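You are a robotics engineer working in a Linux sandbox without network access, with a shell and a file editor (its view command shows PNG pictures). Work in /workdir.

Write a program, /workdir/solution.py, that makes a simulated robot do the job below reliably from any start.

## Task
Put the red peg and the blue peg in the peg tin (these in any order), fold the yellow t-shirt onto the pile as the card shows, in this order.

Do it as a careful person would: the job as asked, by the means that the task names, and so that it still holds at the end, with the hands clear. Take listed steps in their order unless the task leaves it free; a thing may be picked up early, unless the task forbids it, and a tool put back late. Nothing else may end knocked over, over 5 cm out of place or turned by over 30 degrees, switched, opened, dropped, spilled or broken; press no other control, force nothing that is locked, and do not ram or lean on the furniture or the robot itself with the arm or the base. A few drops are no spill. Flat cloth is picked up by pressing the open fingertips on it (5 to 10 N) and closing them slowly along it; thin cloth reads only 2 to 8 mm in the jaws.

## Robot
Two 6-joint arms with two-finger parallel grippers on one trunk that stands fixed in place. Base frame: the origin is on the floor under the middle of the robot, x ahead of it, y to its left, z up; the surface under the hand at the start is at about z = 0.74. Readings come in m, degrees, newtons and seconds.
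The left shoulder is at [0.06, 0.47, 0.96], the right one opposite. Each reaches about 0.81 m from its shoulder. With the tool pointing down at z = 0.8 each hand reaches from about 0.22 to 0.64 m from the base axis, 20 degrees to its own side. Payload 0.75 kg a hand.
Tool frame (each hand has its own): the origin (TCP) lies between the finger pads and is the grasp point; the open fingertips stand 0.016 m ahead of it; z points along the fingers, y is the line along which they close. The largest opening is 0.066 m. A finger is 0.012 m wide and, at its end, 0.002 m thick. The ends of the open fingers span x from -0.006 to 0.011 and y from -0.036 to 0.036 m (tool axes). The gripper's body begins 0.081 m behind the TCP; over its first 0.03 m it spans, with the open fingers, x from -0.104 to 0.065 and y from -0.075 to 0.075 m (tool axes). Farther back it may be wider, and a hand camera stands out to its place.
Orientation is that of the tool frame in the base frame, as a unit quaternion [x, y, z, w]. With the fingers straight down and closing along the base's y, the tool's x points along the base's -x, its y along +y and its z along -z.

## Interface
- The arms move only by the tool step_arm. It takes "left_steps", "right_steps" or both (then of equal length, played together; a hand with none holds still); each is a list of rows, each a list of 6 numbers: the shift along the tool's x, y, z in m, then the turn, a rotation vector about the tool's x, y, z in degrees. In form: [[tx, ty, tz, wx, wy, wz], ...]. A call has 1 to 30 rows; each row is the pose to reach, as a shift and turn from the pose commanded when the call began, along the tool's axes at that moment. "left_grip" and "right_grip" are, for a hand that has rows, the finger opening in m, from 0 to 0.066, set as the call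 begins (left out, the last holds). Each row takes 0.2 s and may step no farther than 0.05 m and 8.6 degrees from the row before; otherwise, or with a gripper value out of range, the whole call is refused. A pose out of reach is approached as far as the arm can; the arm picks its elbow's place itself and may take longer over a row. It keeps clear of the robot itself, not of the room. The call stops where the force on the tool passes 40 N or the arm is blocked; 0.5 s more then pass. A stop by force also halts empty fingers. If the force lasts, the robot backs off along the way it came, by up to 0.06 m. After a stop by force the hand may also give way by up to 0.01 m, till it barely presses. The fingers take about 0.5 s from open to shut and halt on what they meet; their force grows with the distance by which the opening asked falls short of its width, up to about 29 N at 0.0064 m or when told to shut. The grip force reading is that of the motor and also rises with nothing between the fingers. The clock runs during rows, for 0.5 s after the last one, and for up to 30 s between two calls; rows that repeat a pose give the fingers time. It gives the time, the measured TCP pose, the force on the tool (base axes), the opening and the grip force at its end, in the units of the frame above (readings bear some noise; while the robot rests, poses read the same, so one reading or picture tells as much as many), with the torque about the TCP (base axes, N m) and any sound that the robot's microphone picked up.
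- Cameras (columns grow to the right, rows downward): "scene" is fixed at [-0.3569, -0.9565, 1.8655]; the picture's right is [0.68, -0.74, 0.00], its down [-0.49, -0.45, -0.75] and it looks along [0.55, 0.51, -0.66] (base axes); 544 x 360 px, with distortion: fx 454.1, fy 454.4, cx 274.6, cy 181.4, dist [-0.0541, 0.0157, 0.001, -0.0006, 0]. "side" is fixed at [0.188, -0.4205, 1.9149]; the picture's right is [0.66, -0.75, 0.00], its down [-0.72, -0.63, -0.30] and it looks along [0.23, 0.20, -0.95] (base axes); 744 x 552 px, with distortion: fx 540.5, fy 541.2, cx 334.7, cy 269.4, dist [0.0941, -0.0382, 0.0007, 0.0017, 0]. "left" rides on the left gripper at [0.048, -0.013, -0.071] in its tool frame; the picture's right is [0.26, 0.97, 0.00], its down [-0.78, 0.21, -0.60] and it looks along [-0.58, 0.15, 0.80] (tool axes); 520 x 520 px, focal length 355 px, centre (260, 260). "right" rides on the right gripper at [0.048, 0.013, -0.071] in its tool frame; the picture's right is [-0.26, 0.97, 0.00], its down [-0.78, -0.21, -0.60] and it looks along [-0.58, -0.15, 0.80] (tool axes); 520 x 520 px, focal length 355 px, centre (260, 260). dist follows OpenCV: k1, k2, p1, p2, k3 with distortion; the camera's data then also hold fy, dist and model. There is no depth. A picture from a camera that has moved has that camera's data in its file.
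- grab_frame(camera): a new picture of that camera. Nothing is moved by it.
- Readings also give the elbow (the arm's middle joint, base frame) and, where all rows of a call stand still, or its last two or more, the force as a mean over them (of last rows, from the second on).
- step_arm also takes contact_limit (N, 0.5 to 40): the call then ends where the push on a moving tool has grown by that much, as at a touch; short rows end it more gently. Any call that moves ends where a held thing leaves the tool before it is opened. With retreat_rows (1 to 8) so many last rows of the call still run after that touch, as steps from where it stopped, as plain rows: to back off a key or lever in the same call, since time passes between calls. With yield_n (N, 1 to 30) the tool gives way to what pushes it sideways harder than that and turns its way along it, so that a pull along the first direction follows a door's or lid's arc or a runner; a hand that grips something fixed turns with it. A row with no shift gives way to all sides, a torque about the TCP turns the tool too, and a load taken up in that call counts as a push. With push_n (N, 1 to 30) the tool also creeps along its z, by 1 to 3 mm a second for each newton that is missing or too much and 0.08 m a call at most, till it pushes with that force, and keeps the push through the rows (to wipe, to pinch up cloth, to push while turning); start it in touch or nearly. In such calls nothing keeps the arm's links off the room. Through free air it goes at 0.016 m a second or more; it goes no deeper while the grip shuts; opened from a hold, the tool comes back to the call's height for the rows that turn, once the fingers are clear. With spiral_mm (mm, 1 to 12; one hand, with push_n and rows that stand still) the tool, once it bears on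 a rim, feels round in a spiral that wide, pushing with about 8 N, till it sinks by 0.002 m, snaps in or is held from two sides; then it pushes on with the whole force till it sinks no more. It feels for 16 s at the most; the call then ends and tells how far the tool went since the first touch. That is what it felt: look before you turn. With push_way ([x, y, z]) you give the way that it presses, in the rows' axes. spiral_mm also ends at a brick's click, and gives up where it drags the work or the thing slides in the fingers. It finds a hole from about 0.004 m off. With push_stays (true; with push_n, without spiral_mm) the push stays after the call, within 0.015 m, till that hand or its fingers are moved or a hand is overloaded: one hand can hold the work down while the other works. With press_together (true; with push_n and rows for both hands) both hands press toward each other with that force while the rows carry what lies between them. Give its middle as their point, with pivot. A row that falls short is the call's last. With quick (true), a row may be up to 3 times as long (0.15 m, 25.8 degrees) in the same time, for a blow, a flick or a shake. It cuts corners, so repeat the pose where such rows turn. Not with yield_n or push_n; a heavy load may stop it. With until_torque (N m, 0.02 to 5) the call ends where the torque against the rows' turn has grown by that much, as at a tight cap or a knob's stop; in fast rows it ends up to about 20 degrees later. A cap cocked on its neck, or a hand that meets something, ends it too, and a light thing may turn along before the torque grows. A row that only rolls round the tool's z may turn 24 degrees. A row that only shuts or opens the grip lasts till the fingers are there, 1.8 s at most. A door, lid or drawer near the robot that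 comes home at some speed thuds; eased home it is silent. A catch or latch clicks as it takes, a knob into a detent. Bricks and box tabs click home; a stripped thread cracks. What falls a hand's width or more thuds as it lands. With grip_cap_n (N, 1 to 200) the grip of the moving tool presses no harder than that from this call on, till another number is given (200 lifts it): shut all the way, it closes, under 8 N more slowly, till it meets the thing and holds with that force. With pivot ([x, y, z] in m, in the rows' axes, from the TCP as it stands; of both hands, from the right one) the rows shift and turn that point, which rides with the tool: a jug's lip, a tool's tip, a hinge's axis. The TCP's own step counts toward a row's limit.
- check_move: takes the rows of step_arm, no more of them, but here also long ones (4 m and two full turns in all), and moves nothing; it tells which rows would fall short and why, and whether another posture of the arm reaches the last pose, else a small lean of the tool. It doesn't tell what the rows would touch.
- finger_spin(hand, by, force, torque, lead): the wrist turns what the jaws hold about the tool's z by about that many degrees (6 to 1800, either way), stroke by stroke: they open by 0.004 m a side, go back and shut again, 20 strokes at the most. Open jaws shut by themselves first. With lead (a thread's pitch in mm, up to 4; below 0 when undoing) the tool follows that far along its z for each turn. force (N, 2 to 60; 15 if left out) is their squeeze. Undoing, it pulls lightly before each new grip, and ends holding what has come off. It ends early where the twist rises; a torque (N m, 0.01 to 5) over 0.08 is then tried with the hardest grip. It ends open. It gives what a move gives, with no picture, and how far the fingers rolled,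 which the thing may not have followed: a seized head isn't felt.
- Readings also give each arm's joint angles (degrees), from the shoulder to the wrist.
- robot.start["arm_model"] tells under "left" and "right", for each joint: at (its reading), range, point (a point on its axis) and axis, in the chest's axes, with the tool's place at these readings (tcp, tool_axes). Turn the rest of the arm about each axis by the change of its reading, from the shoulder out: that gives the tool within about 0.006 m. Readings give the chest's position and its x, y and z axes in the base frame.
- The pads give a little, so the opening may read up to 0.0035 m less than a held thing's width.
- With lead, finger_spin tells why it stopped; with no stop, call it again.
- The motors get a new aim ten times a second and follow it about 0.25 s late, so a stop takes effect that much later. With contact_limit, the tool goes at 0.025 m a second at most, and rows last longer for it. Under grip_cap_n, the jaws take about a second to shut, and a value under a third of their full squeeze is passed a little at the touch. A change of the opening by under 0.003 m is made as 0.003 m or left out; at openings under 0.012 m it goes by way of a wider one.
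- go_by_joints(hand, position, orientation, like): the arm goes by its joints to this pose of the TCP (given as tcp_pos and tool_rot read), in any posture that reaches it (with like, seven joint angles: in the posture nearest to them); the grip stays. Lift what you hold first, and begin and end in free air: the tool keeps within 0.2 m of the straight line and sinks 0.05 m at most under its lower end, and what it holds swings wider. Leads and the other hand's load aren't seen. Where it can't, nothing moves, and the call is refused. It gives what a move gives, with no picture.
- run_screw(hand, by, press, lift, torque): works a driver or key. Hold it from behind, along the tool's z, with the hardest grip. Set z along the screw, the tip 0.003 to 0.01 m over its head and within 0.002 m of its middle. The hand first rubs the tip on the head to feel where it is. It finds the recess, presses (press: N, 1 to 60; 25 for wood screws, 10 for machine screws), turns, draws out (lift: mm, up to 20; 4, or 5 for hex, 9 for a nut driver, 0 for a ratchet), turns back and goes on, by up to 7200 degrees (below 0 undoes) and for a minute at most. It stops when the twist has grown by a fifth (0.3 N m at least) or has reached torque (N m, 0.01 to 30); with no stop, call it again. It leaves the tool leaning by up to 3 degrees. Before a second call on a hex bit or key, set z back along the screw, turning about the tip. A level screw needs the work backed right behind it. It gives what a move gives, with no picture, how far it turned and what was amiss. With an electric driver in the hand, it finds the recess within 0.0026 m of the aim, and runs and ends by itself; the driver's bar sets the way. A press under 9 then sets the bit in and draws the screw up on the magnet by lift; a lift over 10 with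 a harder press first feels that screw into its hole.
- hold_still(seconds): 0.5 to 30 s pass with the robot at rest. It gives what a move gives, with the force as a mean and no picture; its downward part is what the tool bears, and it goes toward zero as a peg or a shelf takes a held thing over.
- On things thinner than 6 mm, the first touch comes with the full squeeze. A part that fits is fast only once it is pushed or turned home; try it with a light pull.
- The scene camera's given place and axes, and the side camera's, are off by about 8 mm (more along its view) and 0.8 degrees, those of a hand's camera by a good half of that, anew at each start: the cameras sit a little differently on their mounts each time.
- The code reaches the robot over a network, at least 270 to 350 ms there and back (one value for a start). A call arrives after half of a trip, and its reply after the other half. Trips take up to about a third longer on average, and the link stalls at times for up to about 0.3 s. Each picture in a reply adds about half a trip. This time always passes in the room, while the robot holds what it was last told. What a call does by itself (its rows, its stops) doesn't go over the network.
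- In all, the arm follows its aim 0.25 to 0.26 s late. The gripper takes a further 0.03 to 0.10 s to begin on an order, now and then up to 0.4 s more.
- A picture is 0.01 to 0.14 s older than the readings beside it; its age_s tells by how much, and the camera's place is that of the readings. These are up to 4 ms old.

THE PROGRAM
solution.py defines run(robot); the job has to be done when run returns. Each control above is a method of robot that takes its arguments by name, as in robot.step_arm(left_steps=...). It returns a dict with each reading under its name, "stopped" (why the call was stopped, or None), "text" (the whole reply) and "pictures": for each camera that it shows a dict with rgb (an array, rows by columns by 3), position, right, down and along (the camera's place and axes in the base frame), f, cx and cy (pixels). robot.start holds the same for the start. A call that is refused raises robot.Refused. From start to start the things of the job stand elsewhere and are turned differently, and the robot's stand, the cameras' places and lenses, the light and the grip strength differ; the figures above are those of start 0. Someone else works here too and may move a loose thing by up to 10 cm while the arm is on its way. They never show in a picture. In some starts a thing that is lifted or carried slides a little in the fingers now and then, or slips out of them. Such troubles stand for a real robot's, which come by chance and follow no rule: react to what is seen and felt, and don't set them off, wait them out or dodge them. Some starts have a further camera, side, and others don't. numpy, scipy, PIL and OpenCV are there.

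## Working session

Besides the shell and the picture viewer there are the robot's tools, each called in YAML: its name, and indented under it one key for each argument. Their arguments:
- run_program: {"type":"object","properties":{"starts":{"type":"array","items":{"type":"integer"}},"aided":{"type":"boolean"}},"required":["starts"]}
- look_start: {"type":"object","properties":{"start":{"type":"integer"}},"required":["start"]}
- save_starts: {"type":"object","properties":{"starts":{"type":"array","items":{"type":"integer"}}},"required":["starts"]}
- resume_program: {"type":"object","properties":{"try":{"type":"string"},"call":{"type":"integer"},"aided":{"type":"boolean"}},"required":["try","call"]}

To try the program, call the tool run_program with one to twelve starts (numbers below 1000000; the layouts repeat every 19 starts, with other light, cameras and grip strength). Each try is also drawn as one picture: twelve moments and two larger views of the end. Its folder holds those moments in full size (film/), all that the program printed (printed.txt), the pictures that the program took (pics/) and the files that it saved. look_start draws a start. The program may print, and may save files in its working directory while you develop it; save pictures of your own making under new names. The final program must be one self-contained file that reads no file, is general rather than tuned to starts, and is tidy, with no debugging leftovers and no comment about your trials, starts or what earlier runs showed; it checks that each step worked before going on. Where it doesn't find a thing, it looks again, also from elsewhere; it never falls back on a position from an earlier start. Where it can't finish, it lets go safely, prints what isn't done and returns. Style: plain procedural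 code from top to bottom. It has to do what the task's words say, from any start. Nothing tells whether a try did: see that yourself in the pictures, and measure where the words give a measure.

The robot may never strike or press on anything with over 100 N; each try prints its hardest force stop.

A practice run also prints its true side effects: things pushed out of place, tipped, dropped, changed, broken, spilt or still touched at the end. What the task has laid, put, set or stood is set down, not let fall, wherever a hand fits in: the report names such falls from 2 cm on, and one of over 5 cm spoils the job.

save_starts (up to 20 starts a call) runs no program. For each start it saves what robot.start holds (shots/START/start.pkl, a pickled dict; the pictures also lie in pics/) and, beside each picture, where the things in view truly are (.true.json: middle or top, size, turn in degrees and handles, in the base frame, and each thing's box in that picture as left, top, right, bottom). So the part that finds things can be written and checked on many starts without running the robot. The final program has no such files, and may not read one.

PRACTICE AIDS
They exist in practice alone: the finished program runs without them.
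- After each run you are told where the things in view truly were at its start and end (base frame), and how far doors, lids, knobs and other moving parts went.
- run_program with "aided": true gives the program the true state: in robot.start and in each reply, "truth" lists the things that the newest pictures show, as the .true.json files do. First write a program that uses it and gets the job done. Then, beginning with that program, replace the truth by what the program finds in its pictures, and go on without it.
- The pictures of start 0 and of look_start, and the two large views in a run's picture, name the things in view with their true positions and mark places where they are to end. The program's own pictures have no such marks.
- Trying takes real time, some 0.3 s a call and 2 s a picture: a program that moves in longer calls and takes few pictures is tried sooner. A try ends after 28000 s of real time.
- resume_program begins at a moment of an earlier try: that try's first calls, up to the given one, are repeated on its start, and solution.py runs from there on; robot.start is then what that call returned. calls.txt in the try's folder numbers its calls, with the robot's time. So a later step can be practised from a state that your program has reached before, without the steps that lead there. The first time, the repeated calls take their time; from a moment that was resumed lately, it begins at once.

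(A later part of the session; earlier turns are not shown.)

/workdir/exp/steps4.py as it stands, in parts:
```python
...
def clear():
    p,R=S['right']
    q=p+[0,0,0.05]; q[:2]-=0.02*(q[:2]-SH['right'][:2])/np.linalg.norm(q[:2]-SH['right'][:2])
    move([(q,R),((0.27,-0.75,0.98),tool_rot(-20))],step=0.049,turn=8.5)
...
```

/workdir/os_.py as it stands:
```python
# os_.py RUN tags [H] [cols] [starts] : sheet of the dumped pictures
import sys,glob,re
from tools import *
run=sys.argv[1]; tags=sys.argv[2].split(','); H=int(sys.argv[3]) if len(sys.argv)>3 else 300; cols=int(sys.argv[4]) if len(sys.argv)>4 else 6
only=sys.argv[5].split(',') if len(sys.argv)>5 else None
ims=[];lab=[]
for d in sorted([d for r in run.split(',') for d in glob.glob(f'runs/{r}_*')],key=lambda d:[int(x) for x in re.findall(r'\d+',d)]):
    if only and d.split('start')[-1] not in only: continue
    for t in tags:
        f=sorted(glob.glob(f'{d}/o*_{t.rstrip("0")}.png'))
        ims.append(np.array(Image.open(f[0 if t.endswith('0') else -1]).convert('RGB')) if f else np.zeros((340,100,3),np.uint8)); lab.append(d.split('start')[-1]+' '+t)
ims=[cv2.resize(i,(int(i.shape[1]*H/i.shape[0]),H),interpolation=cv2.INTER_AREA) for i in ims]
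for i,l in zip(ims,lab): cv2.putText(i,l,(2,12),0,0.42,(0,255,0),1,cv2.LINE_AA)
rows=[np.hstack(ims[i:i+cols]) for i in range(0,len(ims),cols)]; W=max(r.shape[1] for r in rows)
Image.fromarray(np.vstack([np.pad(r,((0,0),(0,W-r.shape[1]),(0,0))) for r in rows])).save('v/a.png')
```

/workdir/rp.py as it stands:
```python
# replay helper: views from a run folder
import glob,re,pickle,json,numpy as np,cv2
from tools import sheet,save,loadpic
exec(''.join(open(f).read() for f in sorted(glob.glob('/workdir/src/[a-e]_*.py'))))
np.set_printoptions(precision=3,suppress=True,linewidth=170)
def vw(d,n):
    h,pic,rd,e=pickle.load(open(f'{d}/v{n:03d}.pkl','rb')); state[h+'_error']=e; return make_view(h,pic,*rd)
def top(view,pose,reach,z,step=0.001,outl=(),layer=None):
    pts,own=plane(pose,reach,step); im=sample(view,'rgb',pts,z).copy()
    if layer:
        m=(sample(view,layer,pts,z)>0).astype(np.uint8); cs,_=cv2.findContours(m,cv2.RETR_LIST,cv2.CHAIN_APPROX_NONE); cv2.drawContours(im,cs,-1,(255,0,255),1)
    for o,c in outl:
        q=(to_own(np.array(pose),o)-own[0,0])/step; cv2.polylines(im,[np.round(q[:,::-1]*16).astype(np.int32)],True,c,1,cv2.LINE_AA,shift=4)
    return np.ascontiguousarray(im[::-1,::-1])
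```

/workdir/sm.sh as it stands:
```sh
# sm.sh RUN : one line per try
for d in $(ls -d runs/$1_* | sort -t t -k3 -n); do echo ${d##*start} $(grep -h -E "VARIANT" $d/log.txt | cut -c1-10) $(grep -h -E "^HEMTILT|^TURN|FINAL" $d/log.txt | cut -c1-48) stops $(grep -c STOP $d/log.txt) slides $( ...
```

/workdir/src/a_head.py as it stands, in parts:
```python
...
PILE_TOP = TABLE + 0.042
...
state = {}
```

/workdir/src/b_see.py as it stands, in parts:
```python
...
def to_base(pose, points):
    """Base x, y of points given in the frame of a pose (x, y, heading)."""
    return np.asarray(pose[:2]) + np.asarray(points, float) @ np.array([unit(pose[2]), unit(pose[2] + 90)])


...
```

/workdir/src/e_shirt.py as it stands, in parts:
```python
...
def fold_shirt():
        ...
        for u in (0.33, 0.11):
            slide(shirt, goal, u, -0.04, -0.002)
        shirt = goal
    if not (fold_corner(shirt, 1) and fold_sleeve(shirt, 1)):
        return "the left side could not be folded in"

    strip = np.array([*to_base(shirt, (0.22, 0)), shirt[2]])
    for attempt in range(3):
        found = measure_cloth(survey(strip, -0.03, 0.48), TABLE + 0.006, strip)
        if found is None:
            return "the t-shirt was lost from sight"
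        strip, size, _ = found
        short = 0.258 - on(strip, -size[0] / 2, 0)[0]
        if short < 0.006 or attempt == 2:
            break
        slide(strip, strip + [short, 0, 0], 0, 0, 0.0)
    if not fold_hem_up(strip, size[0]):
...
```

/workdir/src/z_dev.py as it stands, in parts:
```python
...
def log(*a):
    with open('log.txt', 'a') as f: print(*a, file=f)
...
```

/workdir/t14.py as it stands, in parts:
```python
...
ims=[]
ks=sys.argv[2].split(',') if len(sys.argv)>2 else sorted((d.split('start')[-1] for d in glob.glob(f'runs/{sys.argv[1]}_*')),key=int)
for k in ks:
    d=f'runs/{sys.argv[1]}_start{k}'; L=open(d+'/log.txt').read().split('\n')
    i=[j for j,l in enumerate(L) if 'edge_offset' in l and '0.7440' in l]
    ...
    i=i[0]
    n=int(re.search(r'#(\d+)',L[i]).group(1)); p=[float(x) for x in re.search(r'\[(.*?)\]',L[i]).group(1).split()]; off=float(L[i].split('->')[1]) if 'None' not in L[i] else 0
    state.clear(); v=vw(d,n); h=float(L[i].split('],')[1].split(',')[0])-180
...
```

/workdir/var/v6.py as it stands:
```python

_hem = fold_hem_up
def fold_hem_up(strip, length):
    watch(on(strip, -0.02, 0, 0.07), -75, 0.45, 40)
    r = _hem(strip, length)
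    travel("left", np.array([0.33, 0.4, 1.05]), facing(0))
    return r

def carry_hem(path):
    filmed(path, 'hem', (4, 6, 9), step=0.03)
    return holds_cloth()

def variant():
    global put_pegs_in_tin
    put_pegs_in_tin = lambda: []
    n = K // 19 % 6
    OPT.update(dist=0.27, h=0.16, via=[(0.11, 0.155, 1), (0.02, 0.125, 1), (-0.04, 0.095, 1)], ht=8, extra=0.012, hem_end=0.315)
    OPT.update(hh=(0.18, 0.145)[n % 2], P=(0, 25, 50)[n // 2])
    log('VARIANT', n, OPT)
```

run_program:
  starts: [1027,1161,950,974,989,1131,1026,937,1077,971,994,1012]

```text
start 1027: the program ran to its end; ended at 206 s after 123 calls; force stops 0; side effects: none; picture: runs/020_start1027/film.png
truly, at the start (base frame, m): red peg middle [0.322, 0.294, 0.748], turned -81.0 degrees; wash tin top [0.445, 0.22, 0.744], turned -90.0 degrees; blue peg middle [0.41, 0.106, 0.748], turned 21.0 degrees; yellow t-shirt middle [0.481, -0.129, 0.742], its own corners (two of the hem, then the upper outer ends) [[0.259, -0.308, 0.742], [0.241, 0.025, 0.742], [0.583, 0.129, 0.743], [0.609, -0.376, 0.743]], the middle of its top edge [0.684, -0.119, 0.742], 100% lying open; peg tin middle [0.445, 0.22, 0.757], turned -90.0 degrees
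truly, at the end (base frame, m): red peg middle [0.322, 0.294, 0.748], turned -81.0 degrees; wash tin top [0.445, 0.22, 0.744], turned -90.0 degrees; blue peg middle [0.41, 0.106, 0.748], turned 21.0 degrees; yellow t-shirt middle [0.373, -0.518, 0.797], its own corners (two of the hem, then the upper outer ends) [[0.492, -0.404, 0.781], [0.476, -0.544, 0.79], [0.408, -0.481, 0.786], [0.404, -0.575, 0.804]], the middle of its top edge [0.479, -0.522, 0.79], 26% lying open; folded blue t-shirt middle [0.393, -0.514, 0.771], turned -94.0 degrees; folded green t-shirt middle [0.403, -0.515, 0.75], turned -97.0 degrees; peg tin middle [0.445, 0.22, 0.757], turned -90.0 degrees

start 1161: the program ran to its end; ended at 216 s after 122 calls; force stops 0; side effects: none; picture: runs/020_start1161/film.png
truly, at the start (base frame, m): red peg middle [0.291, 0.068, 0.748], turned -33.0 degrees; wash tin top [0.445, 0.12, 0.744], turned -90.0 degrees; blue peg middle [0.454, 0.281, 0.748], turned 5.0 degrees; yellow t-shirt middle [0.481, -0.23, 0.742], its own corners (two of the hem, then the upper outer ends) [[0.259, -0.408, 0.742], [0.241, -0.076, 0.742], [0.583, 0.028, 0.743], [0.609, -0.476, 0.743]], the middle of its top edge [0.684, -0.219, 0.742], 100% lying open; peg tin middle [0.445, 0.12, 0.757], turned -90.0 degrees
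truly, at the end (base frame, m): red peg middle [0.291, 0.068, 0.748], turned -33.0 degrees; wash tin top [0.445, 0.12, 0.744], turned -90.0 degrees; blue peg middle [0.454, 0.281, 0.748], turned 5.0 degrees; yellow t-shirt middle [0.358, -0.637, 0.799], its own corners (two of the hem, then the upper outer ends) [[0.427, -0.555, 0.784], [0.392, -0.643, 0.783], [0.41, -0.604, 0.783], [0.416, -0.688, 0.792]], the middle of its top edge [0.481, -0.641, 0.783], 28% lying open; folded blue t-shirt middle [0.379, -0.637, 0.771], turned -93.0 degrees; folded green t-shirt middle [0.389, -0.637, 0.75], turned -96.0 degrees; peg tin middle [0.445, 0.12, 0.757], turned -90.0 degrees

start 950: the program ran to its end; ended at 205 s after 123 calls; force stops 0; side effects: none; picture: runs/020_start950/film.png
truly, at the start (base frame, m): red peg middle [0.324, 0.203, 0.748], turned -159.0 degrees; wash tin top [0.395, 0.07, 0.744], turned -90.0 degrees; blue peg middle [0.28, 0.014, 0.748], turned 105.0 degrees; yellow t-shirt middle [0.431, -0.28, 0.742], its own corners (two of the hem, then the upper outer ends) [[0.209, -0.458, 0.742], [0.191, -0.126, 0.742], [0.533, -0.022, 0.743], [0.559, -0.526, 0.743]], the middle of its top edge [0.634, -0.269, 0.742], 100% lying open; peg tin middle [0.395, 0.07, 0.757], turned -90.0 degrees
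truly, at the end (base frame, m): red peg middle [0.324, 0.203, 0.748], turned -159.0 degrees; wash tin top [0.395, 0.07, 0.744], turned -90.0 degrees; blue peg middle [0.28, 0.014, 0.748], turned 105.0 degrees; yellow t-shirt middle [0.33, -0.701, 0.801], its own corners (two of the hem, then the upper outer ends) [[0.329, -0.692, 0.783], [0.351, -0.699, 0.783], [0.394, -0.672, 0.793], [0.356, -0.749, 0.811]], the middle of its top edge [0.433, -0.71, 0.783], 25% lying open; folded blue t-shirt middle [0.344, -0.709, 0.771], turned -105.0 degrees; folded green t-shirt middle [0.354, -0.709, 0.75], turned -108.0 degrees

start 974: the program ran to its end; ended at 226 s after 125 calls; force stops 0; side effects: none; picture: runs/020_start974/film.png
truly, at the start (base frame, m): red peg middle [0.276, 0.146, 0.748], turned -151.0 degrees; wash tin top [0.395, 0.02, 0.744], turned -90.0 degrees; blue peg middle [0.255, -0.077, 0.748], turned 26.0 degrees; yellow t-shirt middle [0.431, -0.33, 0.742], its own corners (two of the hem, then the upper outer ends) [[0.209, -0.508, 0.742], [0.191, -0.176, 0.742], [0.533, -0.072, 0.743], [0.559, -0.576, 0.743]], the middle of its top edge [0.634, -0.319, 0.742], 100% lying open; peg tin middle [0.395, 0.02, 0.757], turned -90.0 degrees; folding card middle [0.789, -0.509, 0.873], turned -85.0 degrees; folded blue t-shirt middle [0.367, -0.737, 0.771], turned -72.0 degrees; folded green t-shirt middle [0.376, -0.726, 0.75], turned -75.0 degrees
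truly, at the end (base frame, m): red peg middle [0.276, 0.146, 0.748], turned -151.0 degrees; wash tin top [0.395, 0.02, 0.744], turned -90.0 degrees; blue peg middle [0.255, -0.077, 0.748], turned 26.0 degrees; yellow t-shirt middle [0.354, -0.734, 0.798], its own corners (two of the hem, then the upper outer ends) [[0.387, -0.617, 0.766], [0.404, -0.781, 0.783], [0.371, -0.666, 0.793], [0.417, -0.781, 0.806]], the middle of its top edge [0.472, -0.707, 0.783], 27% lying open; folded blue t-shirt middle [0.367, -0.737, 0.771], turned -72.0 degrees; folded green t-shirt middle [0.376, -0.726, 0.75], turned -75.0 degrees

start 989: the program ran to its end; ended at 195 s after 117 calls; force stops 0; side effects: none; picture: runs/020_start989/film.png
truly, at the start (base frame, m): red peg middle [0.322, 0.294, 0.748], turned -81.0 degrees; wash tin top [0.445, 0.22, 0.744], turned -90.0 degrees; blue peg middle [0.41, 0.106, 0.748], turned 21.0 degrees; yellow t-shirt middle [0.481, -0.129, 0.742], its own corners (two of the hem, then the upper outer ends) [[0.259, -0.308, 0.742], [0.241, 0.025, 0.742], [0.583, 0.129, 0.743], [0.609, -0.376, 0.743]], the middle of its top edge [0.684, -0.119, 0.742], 100% lying open; peg tin middle [0.445, 0.22, 0.757], turned -90.0 degrees
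truly, at the end (base frame, m): red peg middle [0.322, 0.294, 0.748], turned -81.0 degrees; wash tin top [0.445, 0.22, 0.744], turned -90.0 degrees; blue peg middle [0.41, 0.106, 0.748], turned 21.0 degrees; yellow t-shirt middle [0.365, -0.525, 0.797], its own corners (two of the hem, then the upper outer ends) [[0.47, -0.449, 0.792], [0.462, -0.538, 0.789], [0.408, -0.48, 0.791], [0.4, -0.575, 0.797]], the middle of its top edge [0.47, -0.539, 0.79], 24% lying open; folded blue t-shirt middle [0.393, -0.514, 0.771], turned -94.0 degrees; folded green t-shirt middle [0.403, -0.515, 0.75], turned -97.0 degrees; peg tin middle [0.445, 0.22, 0.757], turned -90.0 degrees

start 1131: the program ran to its end; ended at 192 s after 107 calls; force stops 0; side effects: none; picture: runs/020_start1131/film.png
truly, at the start (base frame, m): red peg middle [0.363, 0.332, 0.748], turned -107.0 degrees; wash tin top [0.445, 0.17, 0.744], turned -90.0 degrees; blue peg middle [0.348, 0.129, 0.748], turned -96.0 degrees; yellow t-shirt middle [0.481, -0.18, 0.742], its own corners (two of the hem, then the upper outer ends) [[0.259, -0.358, 0.742], [0.241, -0.026, 0.742], [0.583, 0.078, 0.743], [0.609, -0.426, 0.743]], the middle of its top edge [0.684, -0.169, 0.742], 100% lying open; peg tin middle [0.445, 0.17, 0.757], turned -90.0 degrees
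truly, at the end (base frame, m): red peg middle [0.363, 0.332, 0.748], turned -107.0 degrees; wash tin top [0.445, 0.17, 0.744], turned -90.0 degrees; blue peg middle [0.348, 0.129, 0.748], turned -96.0 degrees; yellow t-shirt middle [0.469, -0.608, 0.794], its own corners (two of the hem, then the upper outer ends) [[0.535, -0.518, 0.786], [0.549, -0.594, 0.788], [0.514, -0.568, 0.788], [0.535, -0.655, 0.797]], the middle of its top edge [0.586, -0.601, 0.783], 30% lying open; folded blue t-shirt middle [0.481, -0.613, 0.771], turned -77.0 degrees; folded green t-shirt middle [0.491, -0.6, 0.75], turned -79.0 degrees; peg tin middle [0.445, 0.17, 0.757], turned -90.0 degrees; folding card middle [0.792, -0.504, 0.873], turned -92.0 degrees

start 1026: the program ran to its end; ended at 239 s after 139 calls; force stops 0; side effects: none; picture: runs/020_start1026/film.png
truly, at the start (base frame, m): red peg middle [0.324, 0.203, 0.748], turned -159.0 degrees; wash tin top [0.395, 0.07, 0.744], turned -90.0 degrees; blue peg middle [0.28, 0.014, 0.748], turned 105.0 degrees; yellow t-shirt middle [0.431, -0.28, 0.742], its own corners (two of the hem, then the upper outer ends) [[0.209, -0.458, 0.742], [0.191, -0.126, 0.742], [0.533, -0.022, 0.743], [0.559, -0.526, 0.743]], the middle of its top edge [0.634, -0.269, 0.742], 100% lying open; peg tin middle [0.395, 0.07, 0.757], turned -90.0 degrees
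truly, at the end (base frame, m): red peg middle [0.324, 0.203, 0.748], turned -159.0 degrees; wash tin top [0.395, 0.07, 0.744], turned -90.0 degrees; blue peg middle [0.28, 0.014, 0.748], turned 105.0 degrees; yellow t-shirt middle [0.331, -0.698, 0.8], its own corners (two of the hem, then the upper outer ends) [[0.415, -0.611, 0.758], [0.381, -0.714, 0.783], [0.389, -0.666, 0.795], [0.361, -0.765, 0.809]], the middle of its top edge [0.419, -0.72, 0.785], 25% lying open; folded blue t-shirt middle [0.344, -0.709, 0.771], turned -105.0 degrees; folded green t-shirt middle [0.354, -0.709, 0.75], turned -108.0 degrees

start 937: the program ran to its end; ended at 183 s after 107 calls; force stops 0; side effects: none; picture: runs/020_start937/film.png
truly, at the start (base frame, m): red peg middle [0.369, 0.117, 0.748], turned -80.0 degrees; wash tin top [0.455, 0.08, 0.744], turned 83.0 degrees; blue peg middle [0.317, 0.175, 0.748], turned -79.0 degrees; yellow t-shirt middle [0.531, -0.28, 0.742], its own corners (two of the hem, then the upper outer ends) [[0.309, -0.458, 0.742], [0.291, -0.126, 0.742], [0.633, -0.022, 0.743], [0.659, -0.526, 0.743]], the middle of its top edge [0.734, -0.269, 0.742], 100% lying open; peg tin middle [0.455, 0.08, 0.757], turned 83.0 degrees
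truly, at the end (base frame, m): red peg middle [0.369, 0.117, 0.748], turned -80.0 degrees; wash tin top [0.455, 0.08, 0.744], turned 83.0 degrees; blue peg middle [0.317, 0.175, 0.748], turned -79.0 degrees; yellow t-shirt middle [0.526, -0.693, 0.795], its own corners (two of the hem, then the upper outer ends) [[0.604, -0.615, 0.786], [0.6, -0.7, 0.785], [0.57, -0.635, 0.791], [0.586, -0.736, 0.799]], the middle of its top edge [0.648, -0.691, 0.783], 28% lying open; folded blue t-shirt middle [0.545, -0.689, 0.771], turned -85.0 degrees; folded green t-shirt middle [0.557, -0.682, 0.75], turned -88.0 degrees

start 1077: the program ran to its end; ended at 183 s after 108 calls; force stops 0; side effects: none; picture: runs/020_start1077/film.png
truly, at the start (base frame, m): red peg middle [0.308, 0.075, 0.748], turned 177.0 degrees; wash tin top [0.445, 0.07, 0.744], turned -90.0 degrees; blue peg middle [0.368, -0.081, 0.748], turned -5.0 degrees; yellow t-shirt middle [0.481, -0.28, 0.742], its own corners (two of the hem, then the upper outer ends) [[0.259, -0.458, 0.742], [0.241, -0.126, 0.742], [0.583, -0.022, 0.743], [0.609, -0.526, 0.743]], the middle of its top edge [0.684, -0.269, 0.742], 100% lying open; peg tin middle [0.445, 0.07, 0.757], turned -90.0 degrees; folded blue t-shirt middle [0.48, -0.703, 0.771], turned -70.0 degrees; folded green t-shirt middle [0.488, -0.694, 0.75], turned -73.0 degrees
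truly, at the end (base frame, m): red peg middle [0.308, 0.075, 0.748], turned 177.0 degrees; wash tin top [0.445, 0.07, 0.744], turned -90.0 degrees; blue peg middle [0.368, -0.081, 0.748], turned -5.0 degrees; yellow t-shirt middle [0.476, -0.746, 0.801], its own corners (two of the hem, then the upper outer ends) [[0.528, -0.748, 0.783], [0.547, -0.768, 0.783], [0.49, -0.685, 0.808], [0.521, -0.764, 0.808]], the middle of its top edge [0.569, -0.706, 0.783], 22% lying open; folded blue t-shirt middle [0.48, -0.703, 0.771], turned -70.0 degrees; folded green t-shirt middle [0.488, -0.694, 0.75], turned -73.0 degrees; folding card middle [0.828, -0.569, 0.873], turned -90.0 degrees

start 971: the program ran to its end; ended at 191 s after 107 calls; force stops 0; side effects: none; picture: runs/020_start971/film.png
truly, at the start (base frame, m): red peg middle [0.291, 0.068, 0.748], turned -33.0 degrees; wash tin top [0.445, 0.12, 0.744], turned -90.0 degrees; blue peg middle [0.454, 0.281, 0.748], turned 5.0 degrees; yellow t-shirt middle [0.481, -0.23, 0.742], its own corners (two of the hem, then the upper outer ends) [[0.259, -0.408, 0.742], [0.241, -0.076, 0.742], [0.583, 0.028, 0.743], [0.609, -0.476, 0.743]], the middle of its top edge [0.684, -0.219, 0.742], 100% lying open; peg tin middle [0.445, 0.12, 0.757], turned -90.0 degrees
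truly, at the end (base frame, m): red peg middle [0.291, 0.068, 0.748], turned -33.0 degrees; wash tin top [0.445, 0.12, 0.744], turned -90.0 degrees; blue peg middle [0.454, 0.281, 0.748], turned 5.0 degrees; yellow t-shirt middle [0.362, -0.65, 0.797], its own corners (two of the hem, then the upper outer ends) [[0.438, -0.669, 0.789], [0.452, -0.658, 0.791], [0.412, -0.605, 0.792], [0.418, -0.677, 0.798]], the middle of its top edge [0.481, -0.632, 0.783], 27% lying open; folded blue t-shirt middle [0.379, -0.637, 0.771], turned -93.0 degrees; folded green t-shirt middle [0.389, -0.637, 0.75], turned -96.0 degrees; peg tin middle [0.445, 0.12, 0.757], turned -90.0 degrees

start 994: the program ran to its end; ended at 188 s after 109 calls; force stops 0; side effects: none; picture: runs/020_start994/film.png
truly, at the start (base frame, m): red peg middle [0.369, 0.117, 0.748], turned -80.0 degrees; wash tin top [0.455, 0.08, 0.744], turned 83.0 degrees; blue peg middle [0.317, 0.175, 0.748], turned -79.0 degrees; yellow t-shirt middle [0.531, -0.28, 0.742], its own corners (two of the hem, then the upper outer ends) [[0.309, -0.458, 0.742], [0.291, -0.126, 0.742], [0.633, -0.022, 0.743], [0.659, -0.526, 0.743]], the middle of its top edge [0.734, -0.269, 0.742], 100% lying open; peg tin middle [0.455, 0.08, 0.757], turned 83.0 degrees
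truly, at the end (base frame, m): red peg middle [0.369, 0.117, 0.748], turned -80.0 degrees; wash tin top [0.455, 0.08, 0.744], turned 83.0 degrees; blue peg middle [0.317, 0.175, 0.748], turned -79.0 degrees; yellow t-shirt middle [0.531, -0.695, 0.798], its own corners (two of the hem, then the upper outer ends) [[0.62, -0.577, 0.78], [0.605, -0.738, 0.787], [0.567, -0.646, 0.788], [0.576, -0.748, 0.803]], the middle of its top edge [0.638, -0.694, 0.783], 27% lying open; folded blue t-shirt middle [0.545, -0.689, 0.771], turned -85.0 degrees; folded green t-shirt middle [0.557, -0.682, 0.75], turned -88.0 degrees

start 1012: the program ran to its end; ended at 228 s after 128 calls; force stops 0; side effects: none; picture: runs/020_start1012/film.png
truly, at the start (base frame, m): red peg middle [0.276, 0.146, 0.748], turned -151.0 degrees; wash tin top [0.395, 0.02, 0.744], turned -90.0 degrees; blue peg middle [0.255, -0.077, 0.748], turned 26.0 degrees; yellow t-shirt middle [0.431, -0.33, 0.742], its own corners (two of the hem, then the upper outer ends) [[0.209, -0.508, 0.742], [0.191, -0.176, 0.742], [0.533, -0.072, 0.743], [0.559, -0.576, 0.743]], the middle of its top edge [0.634, -0.319, 0.742], 100% lying open; peg tin middle [0.395, 0.02, 0.757], turned -90.0 degrees
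truly, at the end (base frame, m): red peg middle [0.276, 0.146, 0.748], turned -151.0 degrees; wash tin top [0.395, 0.02, 0.744], turned -90.0 degrees; blue peg middle [0.255, -0.077, 0.748], turned 26.0 degrees; yellow t-shirt middle [0.347, -0.729, 0.799], its own corners (two of the hem, then the upper outer ends) [[0.387, -0.613, 0.765], [0.363, -0.739, 0.783], [0.367, -0.668, 0.802], [0.411, -0.757, 0.799]], the middle of its top edge [0.449, -0.68, 0.783], 27% lying open; folded blue t-shirt middle [0.367, -0.737, 0.771], turned -72.0 degrees; folded green t-shirt middle [0.376, -0.726, 0.75], turned -75.0 degrees
```

```bash
cd /workdir; bash sm.sh 020; grep -h PITCH runs/020_*/log.txt; python3 os_.py 020 hem1,hem2,hem3,packet0,final 195 10 1026,1027,937,1161,950,1077,971,974,989,994,1012,1131
```

```text
937 VARIANT 1 HEMTILT 7.999999999999998 TURN 0 0 FINAL [-7. -3.] 1.0 [224. 183.] 0.862 stops 1 slides 1
950 VARIANT 2 HEMTILT 1.0000000000000002 TURN 0 12 FINAL [-5. 7.] -1.5 [194. 187.] 0.833 stops 1 slides 4
971 VARIANT 3 HEMTILT 6.0 TURN 0 12 FINAL [-5. -7.] 4.5 [219. 175.] 0.925 stops 0 slides 1
974 VARIANT 3 HEMTILT 0.9999999999999998 TURN 0 12 FINAL [1. 7.] -2.0 [214. 187.] 0.821 stops 0 slides 4
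989 VARIANT 4 HEMTILT 6.000000000000001 TURN 0 12 FINAL [-16. -14.] 4.5 [202. 180.] 0.817 stops 1 slides 3
994 VARIANT 4 HEMTILT 8.0 TURN 6 6 FINAL [-9. 1.] 1.5 [208. 186.] 0.828 stops 0 slides 1
1012 VARIANT 5 HEMTILT 5.0 TURN 0 12 FINAL [-6. 12.] 5.5 [210. 191.] 0.82 stops 0 slides 4
1026 VARIANT 0 HEMTILT 0.0 TURN 0 12 FINAL [-11. 6.] 2.5 [192. 187.] 0.927 stops 0 slides 7
1027 VARIANT 0 HEMTILT 8.000000000000004 TURN 0 12 FINAL [-10. -2.] 3.5 [207. 201.] 0.799 stops 0 slides 4
1077 VARIANT 2 HEMTILT 8.0 TURN 0 6 FINAL [-12. -32.] 5.0 [196. 156.] 0.923 stops 1 slides 1
1131 VARIANT 5 HEMTILT 3.0 TURN 0 12 FINAL [-0. 11.] -4.5 [222. 198.] 0.827 stops 0 slides 1
1161 VARIANT 1 HEMTILT 6.999999999999999 TURN 0 12 FINAL [-7. -2.] 1.5 [223. 189.] 0.83 stops 1 slides 2
PITCH [8, 0, -17, -33, -50, -45, -39, -33, -25, -20, -17, 0]
PITCH [8, 0, 0, 0, 0, 0, 0, 0, 0, 0, 0, 0]
PITCH [8, 0, 0, 0, 0, 0, 0, 0, 1, 4, 5, 5]
PITCH [8, 0, -8, -17, -25, -25, -25, -24, -17, -14, -8, 0]
PITCH [8, 0, -17, -33, -47, -38, -26, -17, -11, -7, -5, 0]
PITCH [8, 0, 0, 0, 0, 0, 0, 0, 0, 0, 0, 0]
PITCH [8, 0, 0, 0, 0, 0, 0, 0, 0, 0, 0, 0]
PITCH [8, 0, -8, -17, -25, -25, -25, -25, -18, -15, -8, 0]
PITCH [8, 0, -8, -17, -25, -25, -25, -22, -15, -11, -8, 0]
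PITCH [8, 0, -8, -17, -25, -25, -25, -25, -25, -17, -8, 0]
PITCH [8, 0, -17, -33, -36, -27, -16, -8, -2, 1, 2, 2]
PITCH [8, 0, -17, -33, -38, -30, -20, -12, -6, -3, -2, 0]
```

View /workdir/v/a.png

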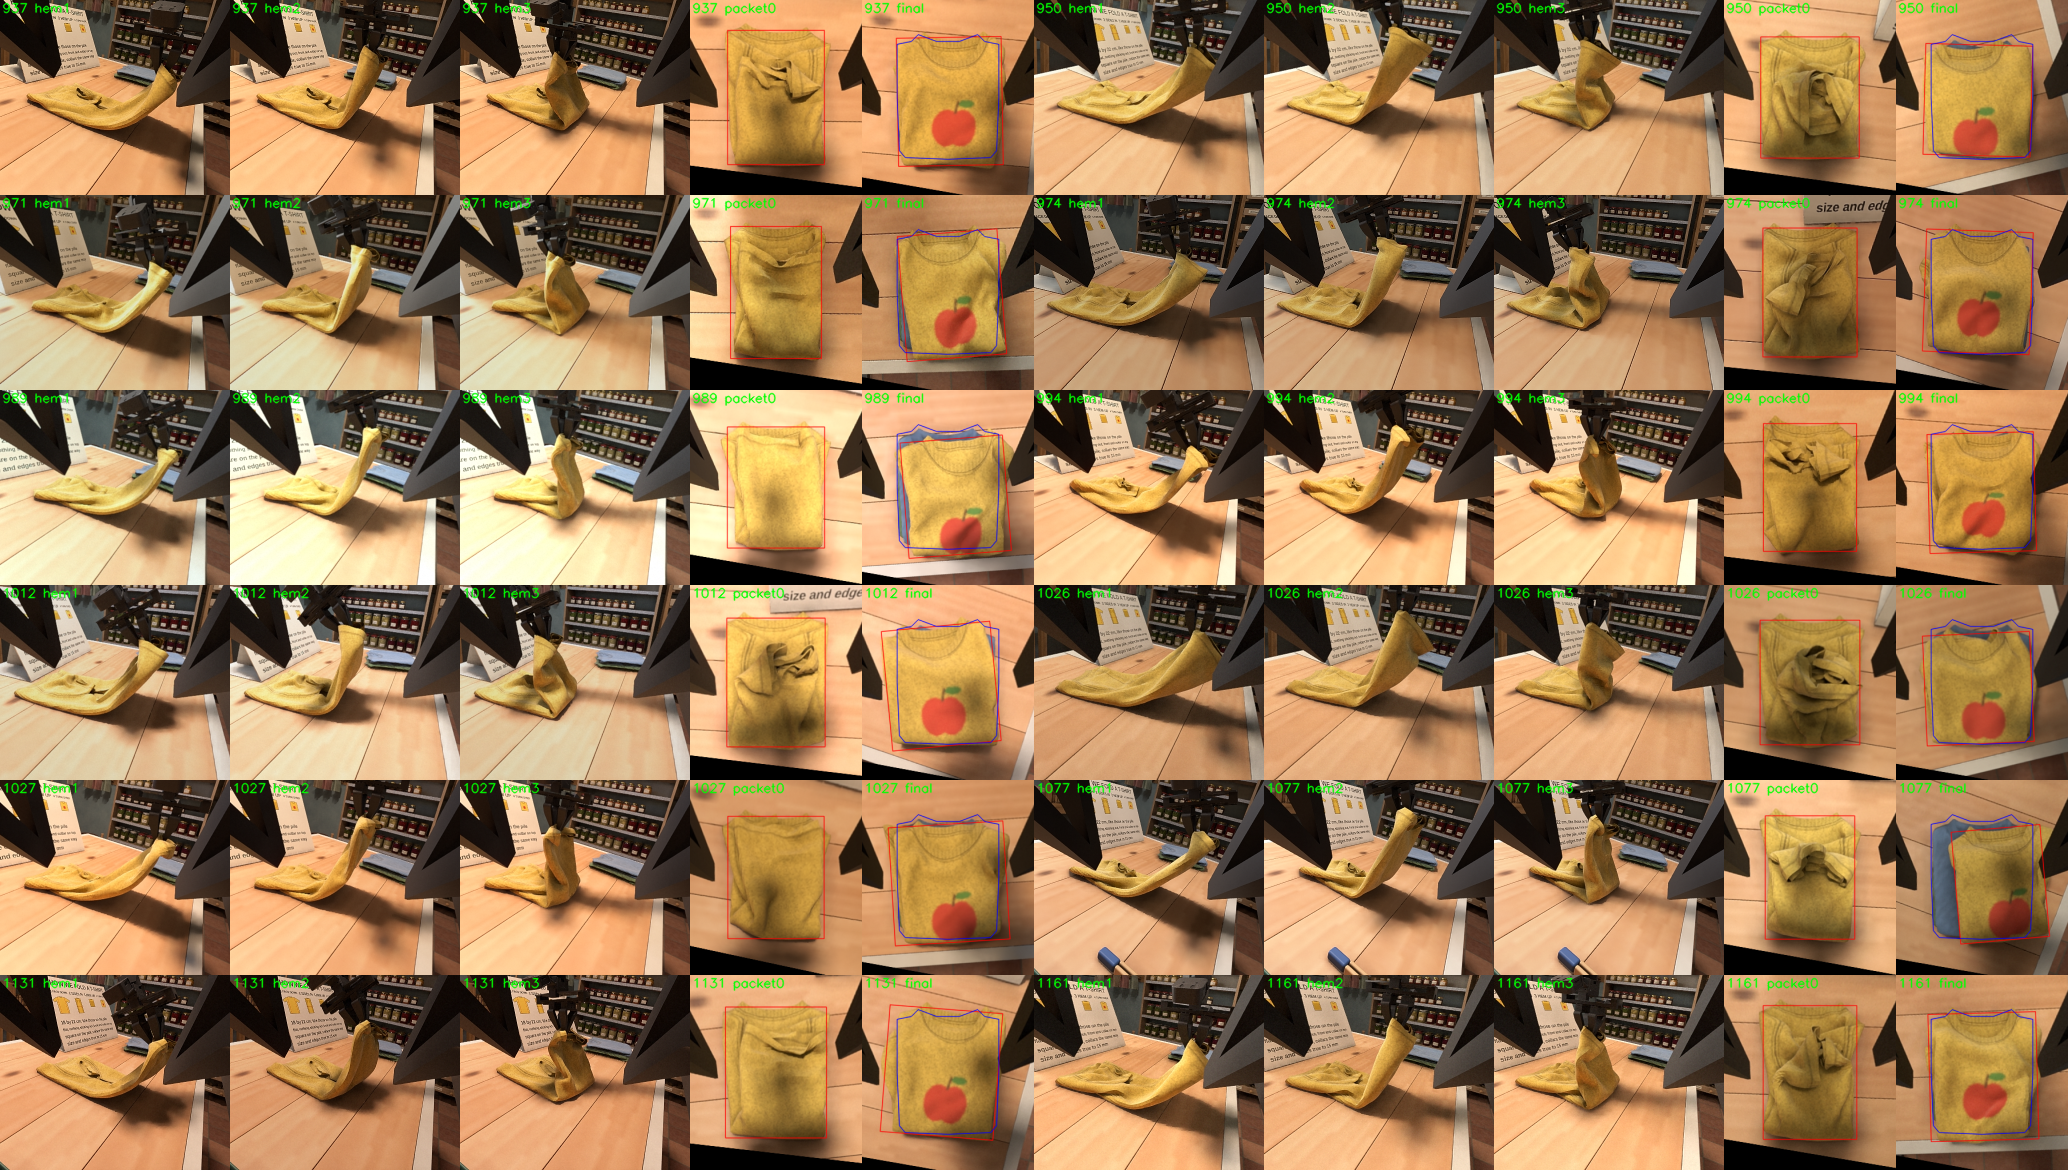

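```bash
cd /workdir && cat > fin.py <<'E'
# fin.py RUN starts [cols]: last right-camera picture, enlarged top view with the pile's true outline
import sys
from rp import *
ims=[]
ks=sys.argv[2].split(',') if len(sys.argv)>2 and sys.argv[2]!='all' else sorted((d.split('start')[-1] for d in glob.glob(f'runs/{sys.argv[1]}_*')),key=int)
cols=int(sys.argv[3]) if len(sys.argv)>3 else 4
for k in ks:
    d=f'runs/{sys.argv[1]}_start{k}'; L=open(d+'/log.txt').read().split('\n'); l=[l for l in L if 'measure_cloth' in l and '0.7940' in l]
    if not l: continue
    l=l[-1]; n=int(re.search(r'#(\d+)',l).group(1)); p=[float(x) for x in re.search(r'\[(.*?)\]',l).group(1).split()]
    state.clear(); v=vw(d,n); im=top(v,p,(0.14,0.13),PILE_TOP+.008,0.0007,outl=[(to_base(p,np.array([(1,1),(1,-1),(-1,-1),(-1,1)])*[.1145,.0945]),(0,0,255))]); cv2.putText(im,k,(2,14),0,0.5,(0,255,0),1); ims.append(im)
while len(ims)%cols: ims.append(ims[0]*0)
cv2.imwrite('v/a.png',np.vstack([np.hstack(ims[i:i+cols]) for i in range(0,len(ims),cols)])[...,::-1])
E
python3 fin.py 020 1027,989,971,1131,937,994,974,1026
```

```text
(no output)
```

View /workdir/v/a.png

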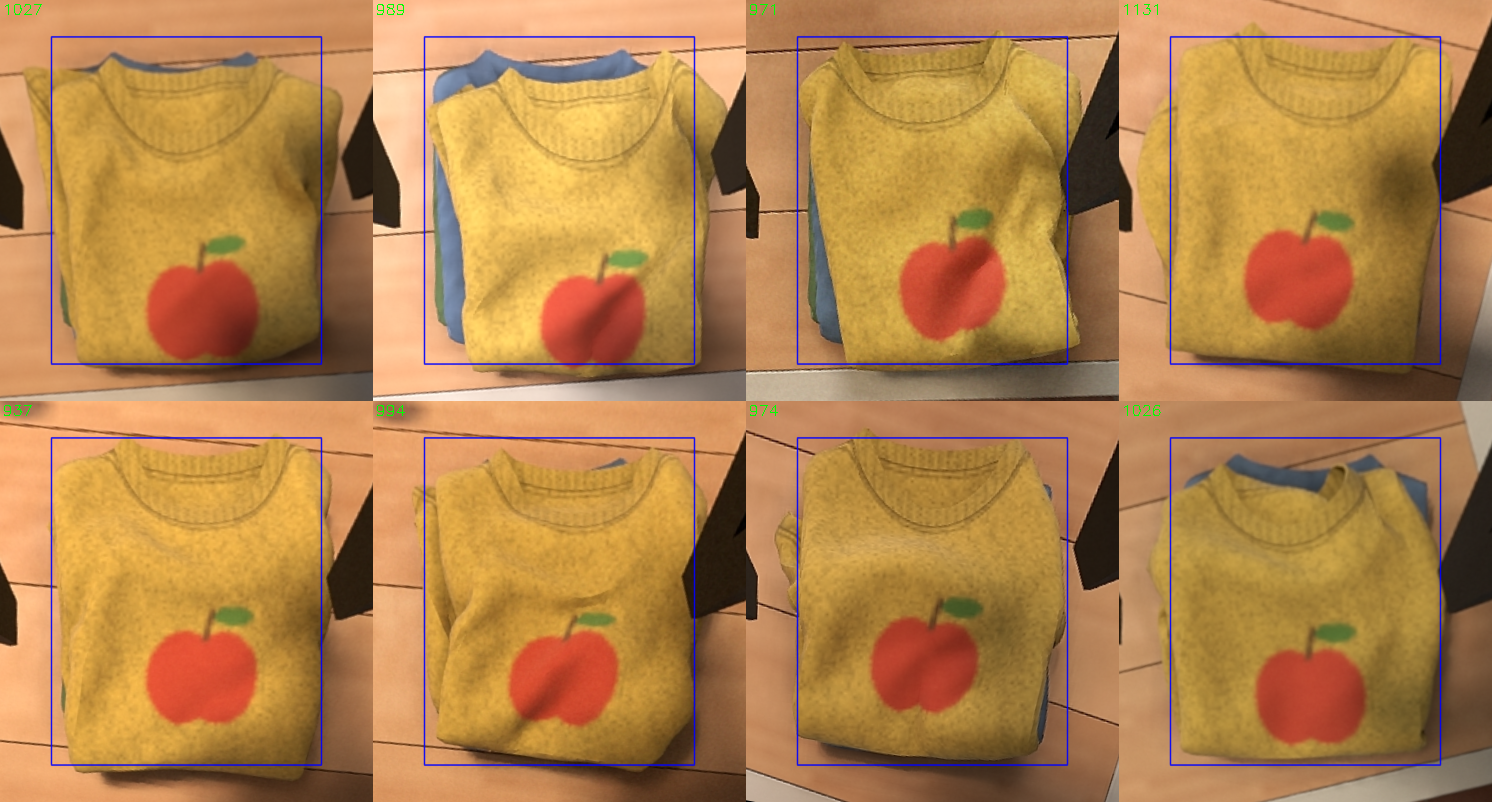

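```bash
cd /workdir && python3 - <<'E'
import cv2,glob,numpy as np
rows=[]
for t,(x0,y0) in (('hem2',(190,50)),('hem3',(125,70))):
    r=[]
    for k in (989,1131,971,1027,937,994,1077,1161,950):
        im=cv2.imread(glob.glob(f'runs/020_start{k}/o*_{t}.png')[0])[y0:y0+230,x0:x0+150]; im=cv2.resize(im,None,fx=1.45,fy=1.45,interpolation=cv2.INTER_CUBIC); cv2.putText(im,str(k),(2,14),0,0.5,(0,255,0),1); r.append(im)
    rows.append(np.hstack(r))
r=[]
for k in (989,1131,971,1027,937,994,1077,1161,950):
    im=cv2.imread(sorted(glob.glob(f'runs/020_start{k}/o*_packet.png'))[0])[40:300,41:259]; r.append(im)
rows.append(np.hstack(r)[:,:rows[0].shape[1]])
cv2.imwrite('v/a.png',np.vstack([x[:,:min(y.shape[1] for y in rows)] for x in rows]))
E
for k in 989 1131 971 1027 937 994 1077 1161 950; do echo $k $(awk '/HEMTILT/{n=1} /pinch_edge/{if(n)exit} n' runs/020_start$k/log.txt | grep mv | tail -6 | sed 's/.*p=\[ *\([0-9.]*\) *\([-0-9.]*\) *\([0-9.]*\).*, \([-0-9.]*\)\] gap=\([0-9.]*\).*/\1,\3,F\4,g\5 |/'); done
```

```text
989 0.2747,0.7602,F7.4,g0.0658 | 0.2789,0.7601,F9.4,g0.0531 | 0.2821,0.7605,F13.5,g0.0397 | 0.2861,0.7604,F18.2,g0.0258 | 0.2892,0.761,F12.7,g0.0162 | 0.2908,0.7613,F15.2,g0.0078 |
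1131 0.2709,0.7597,F8.4,g0.066 | 0.2722,0.7595,F10.8,g0.0529 | 0.2755,0.7597,F12.4,g0.0382 | 0.2793,0.7598,F15.0,g0.0253 | 0.2828,0.76,F14.5,g0.0158 | 0.2845,0.7605,F14.8,g0.0066 |
971 0.2715,0.7603,F7.4,g0.0655 | 0.2695,0.7596,F14.0,g0.0534 | 0.2775,0.7592,F11.6,g0.0394 | 0.2828,0.7596,F16.3,g0.0249 | 0.286,0.7601,F15.7,g0.0163 | 0.2878,0.7605,F18.3,g0.0079 |
1027 0.2811,0.7631,F6.7,g0.0655 | 0.281,0.762,F11.6,g0.0515 | 0.2839,0.7614,F12.3,g0.0387 | 0.2878,0.7607,F11.3,g0.026 | 0.291,0.7607,F12.5,g0.0166 | 0.2945,0.7608,F13.8,g0.0073 |
937 0.3193,0.7607,F11.5,g0.066 | 0.3162,0.7595,F18.0,g0.0534 | 0.3226,0.7591,F2.8,g0.0399 | 0.3258,0.7588,F18.3,g0.0245 | 0.3311,0.7597,F12.9,g0.0167 | 0.3349,0.76,F16.0,g0.008 |
994 0.3191,0.76,F13.0,g0.0659 | 0.3138,0.7587,F26.0,g0.0547 | 0.3217,0.7592,F4.9,g0.0401 | 0.3261,0.7592,F7.1,g0.0264 | 0.3304,0.7595,F9.1,g0.0161 | 0.3336,0.7598,F12.4,g0.0063 |
1077 0.2783,0.7637,F12.4,g0.066 | 0.2775,0.7622,F16.6,g0.0515 | 0.2808,0.7613,F12.2,g0.0387 | 0.2849,0.761,F8.4,g0.026 | 0.2881,0.7599,F10.3,g0.0164 | 0.292,0.7604,F12.4,g0.0065 |
1161 0.2705,0.7608,F13.7,g0.066 | 0.2682,0.7598,F21.6,g0.0515 | 0.273,0.7594,F2.9,g0.0407 | 0.2782,0.7595,F15.0,g0.0244 | 0.2839,0.76,F13.2,g0.0154 | 0.2867,0.76,F19.2,g0.0081 |
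950 0.2793,0.7605,F7.8,g0.0658 | 0.2805,0.7598,F11.8,g0.0525 | 0.2855,0.7598,F15.1,g0.0393 | 0.2895,0.7601,F16.1,g0.0268 | 0.2926,0.7605,F15.1,g0.0151 | 0.2944,0.7604,F17.2,g0.0068 |
```

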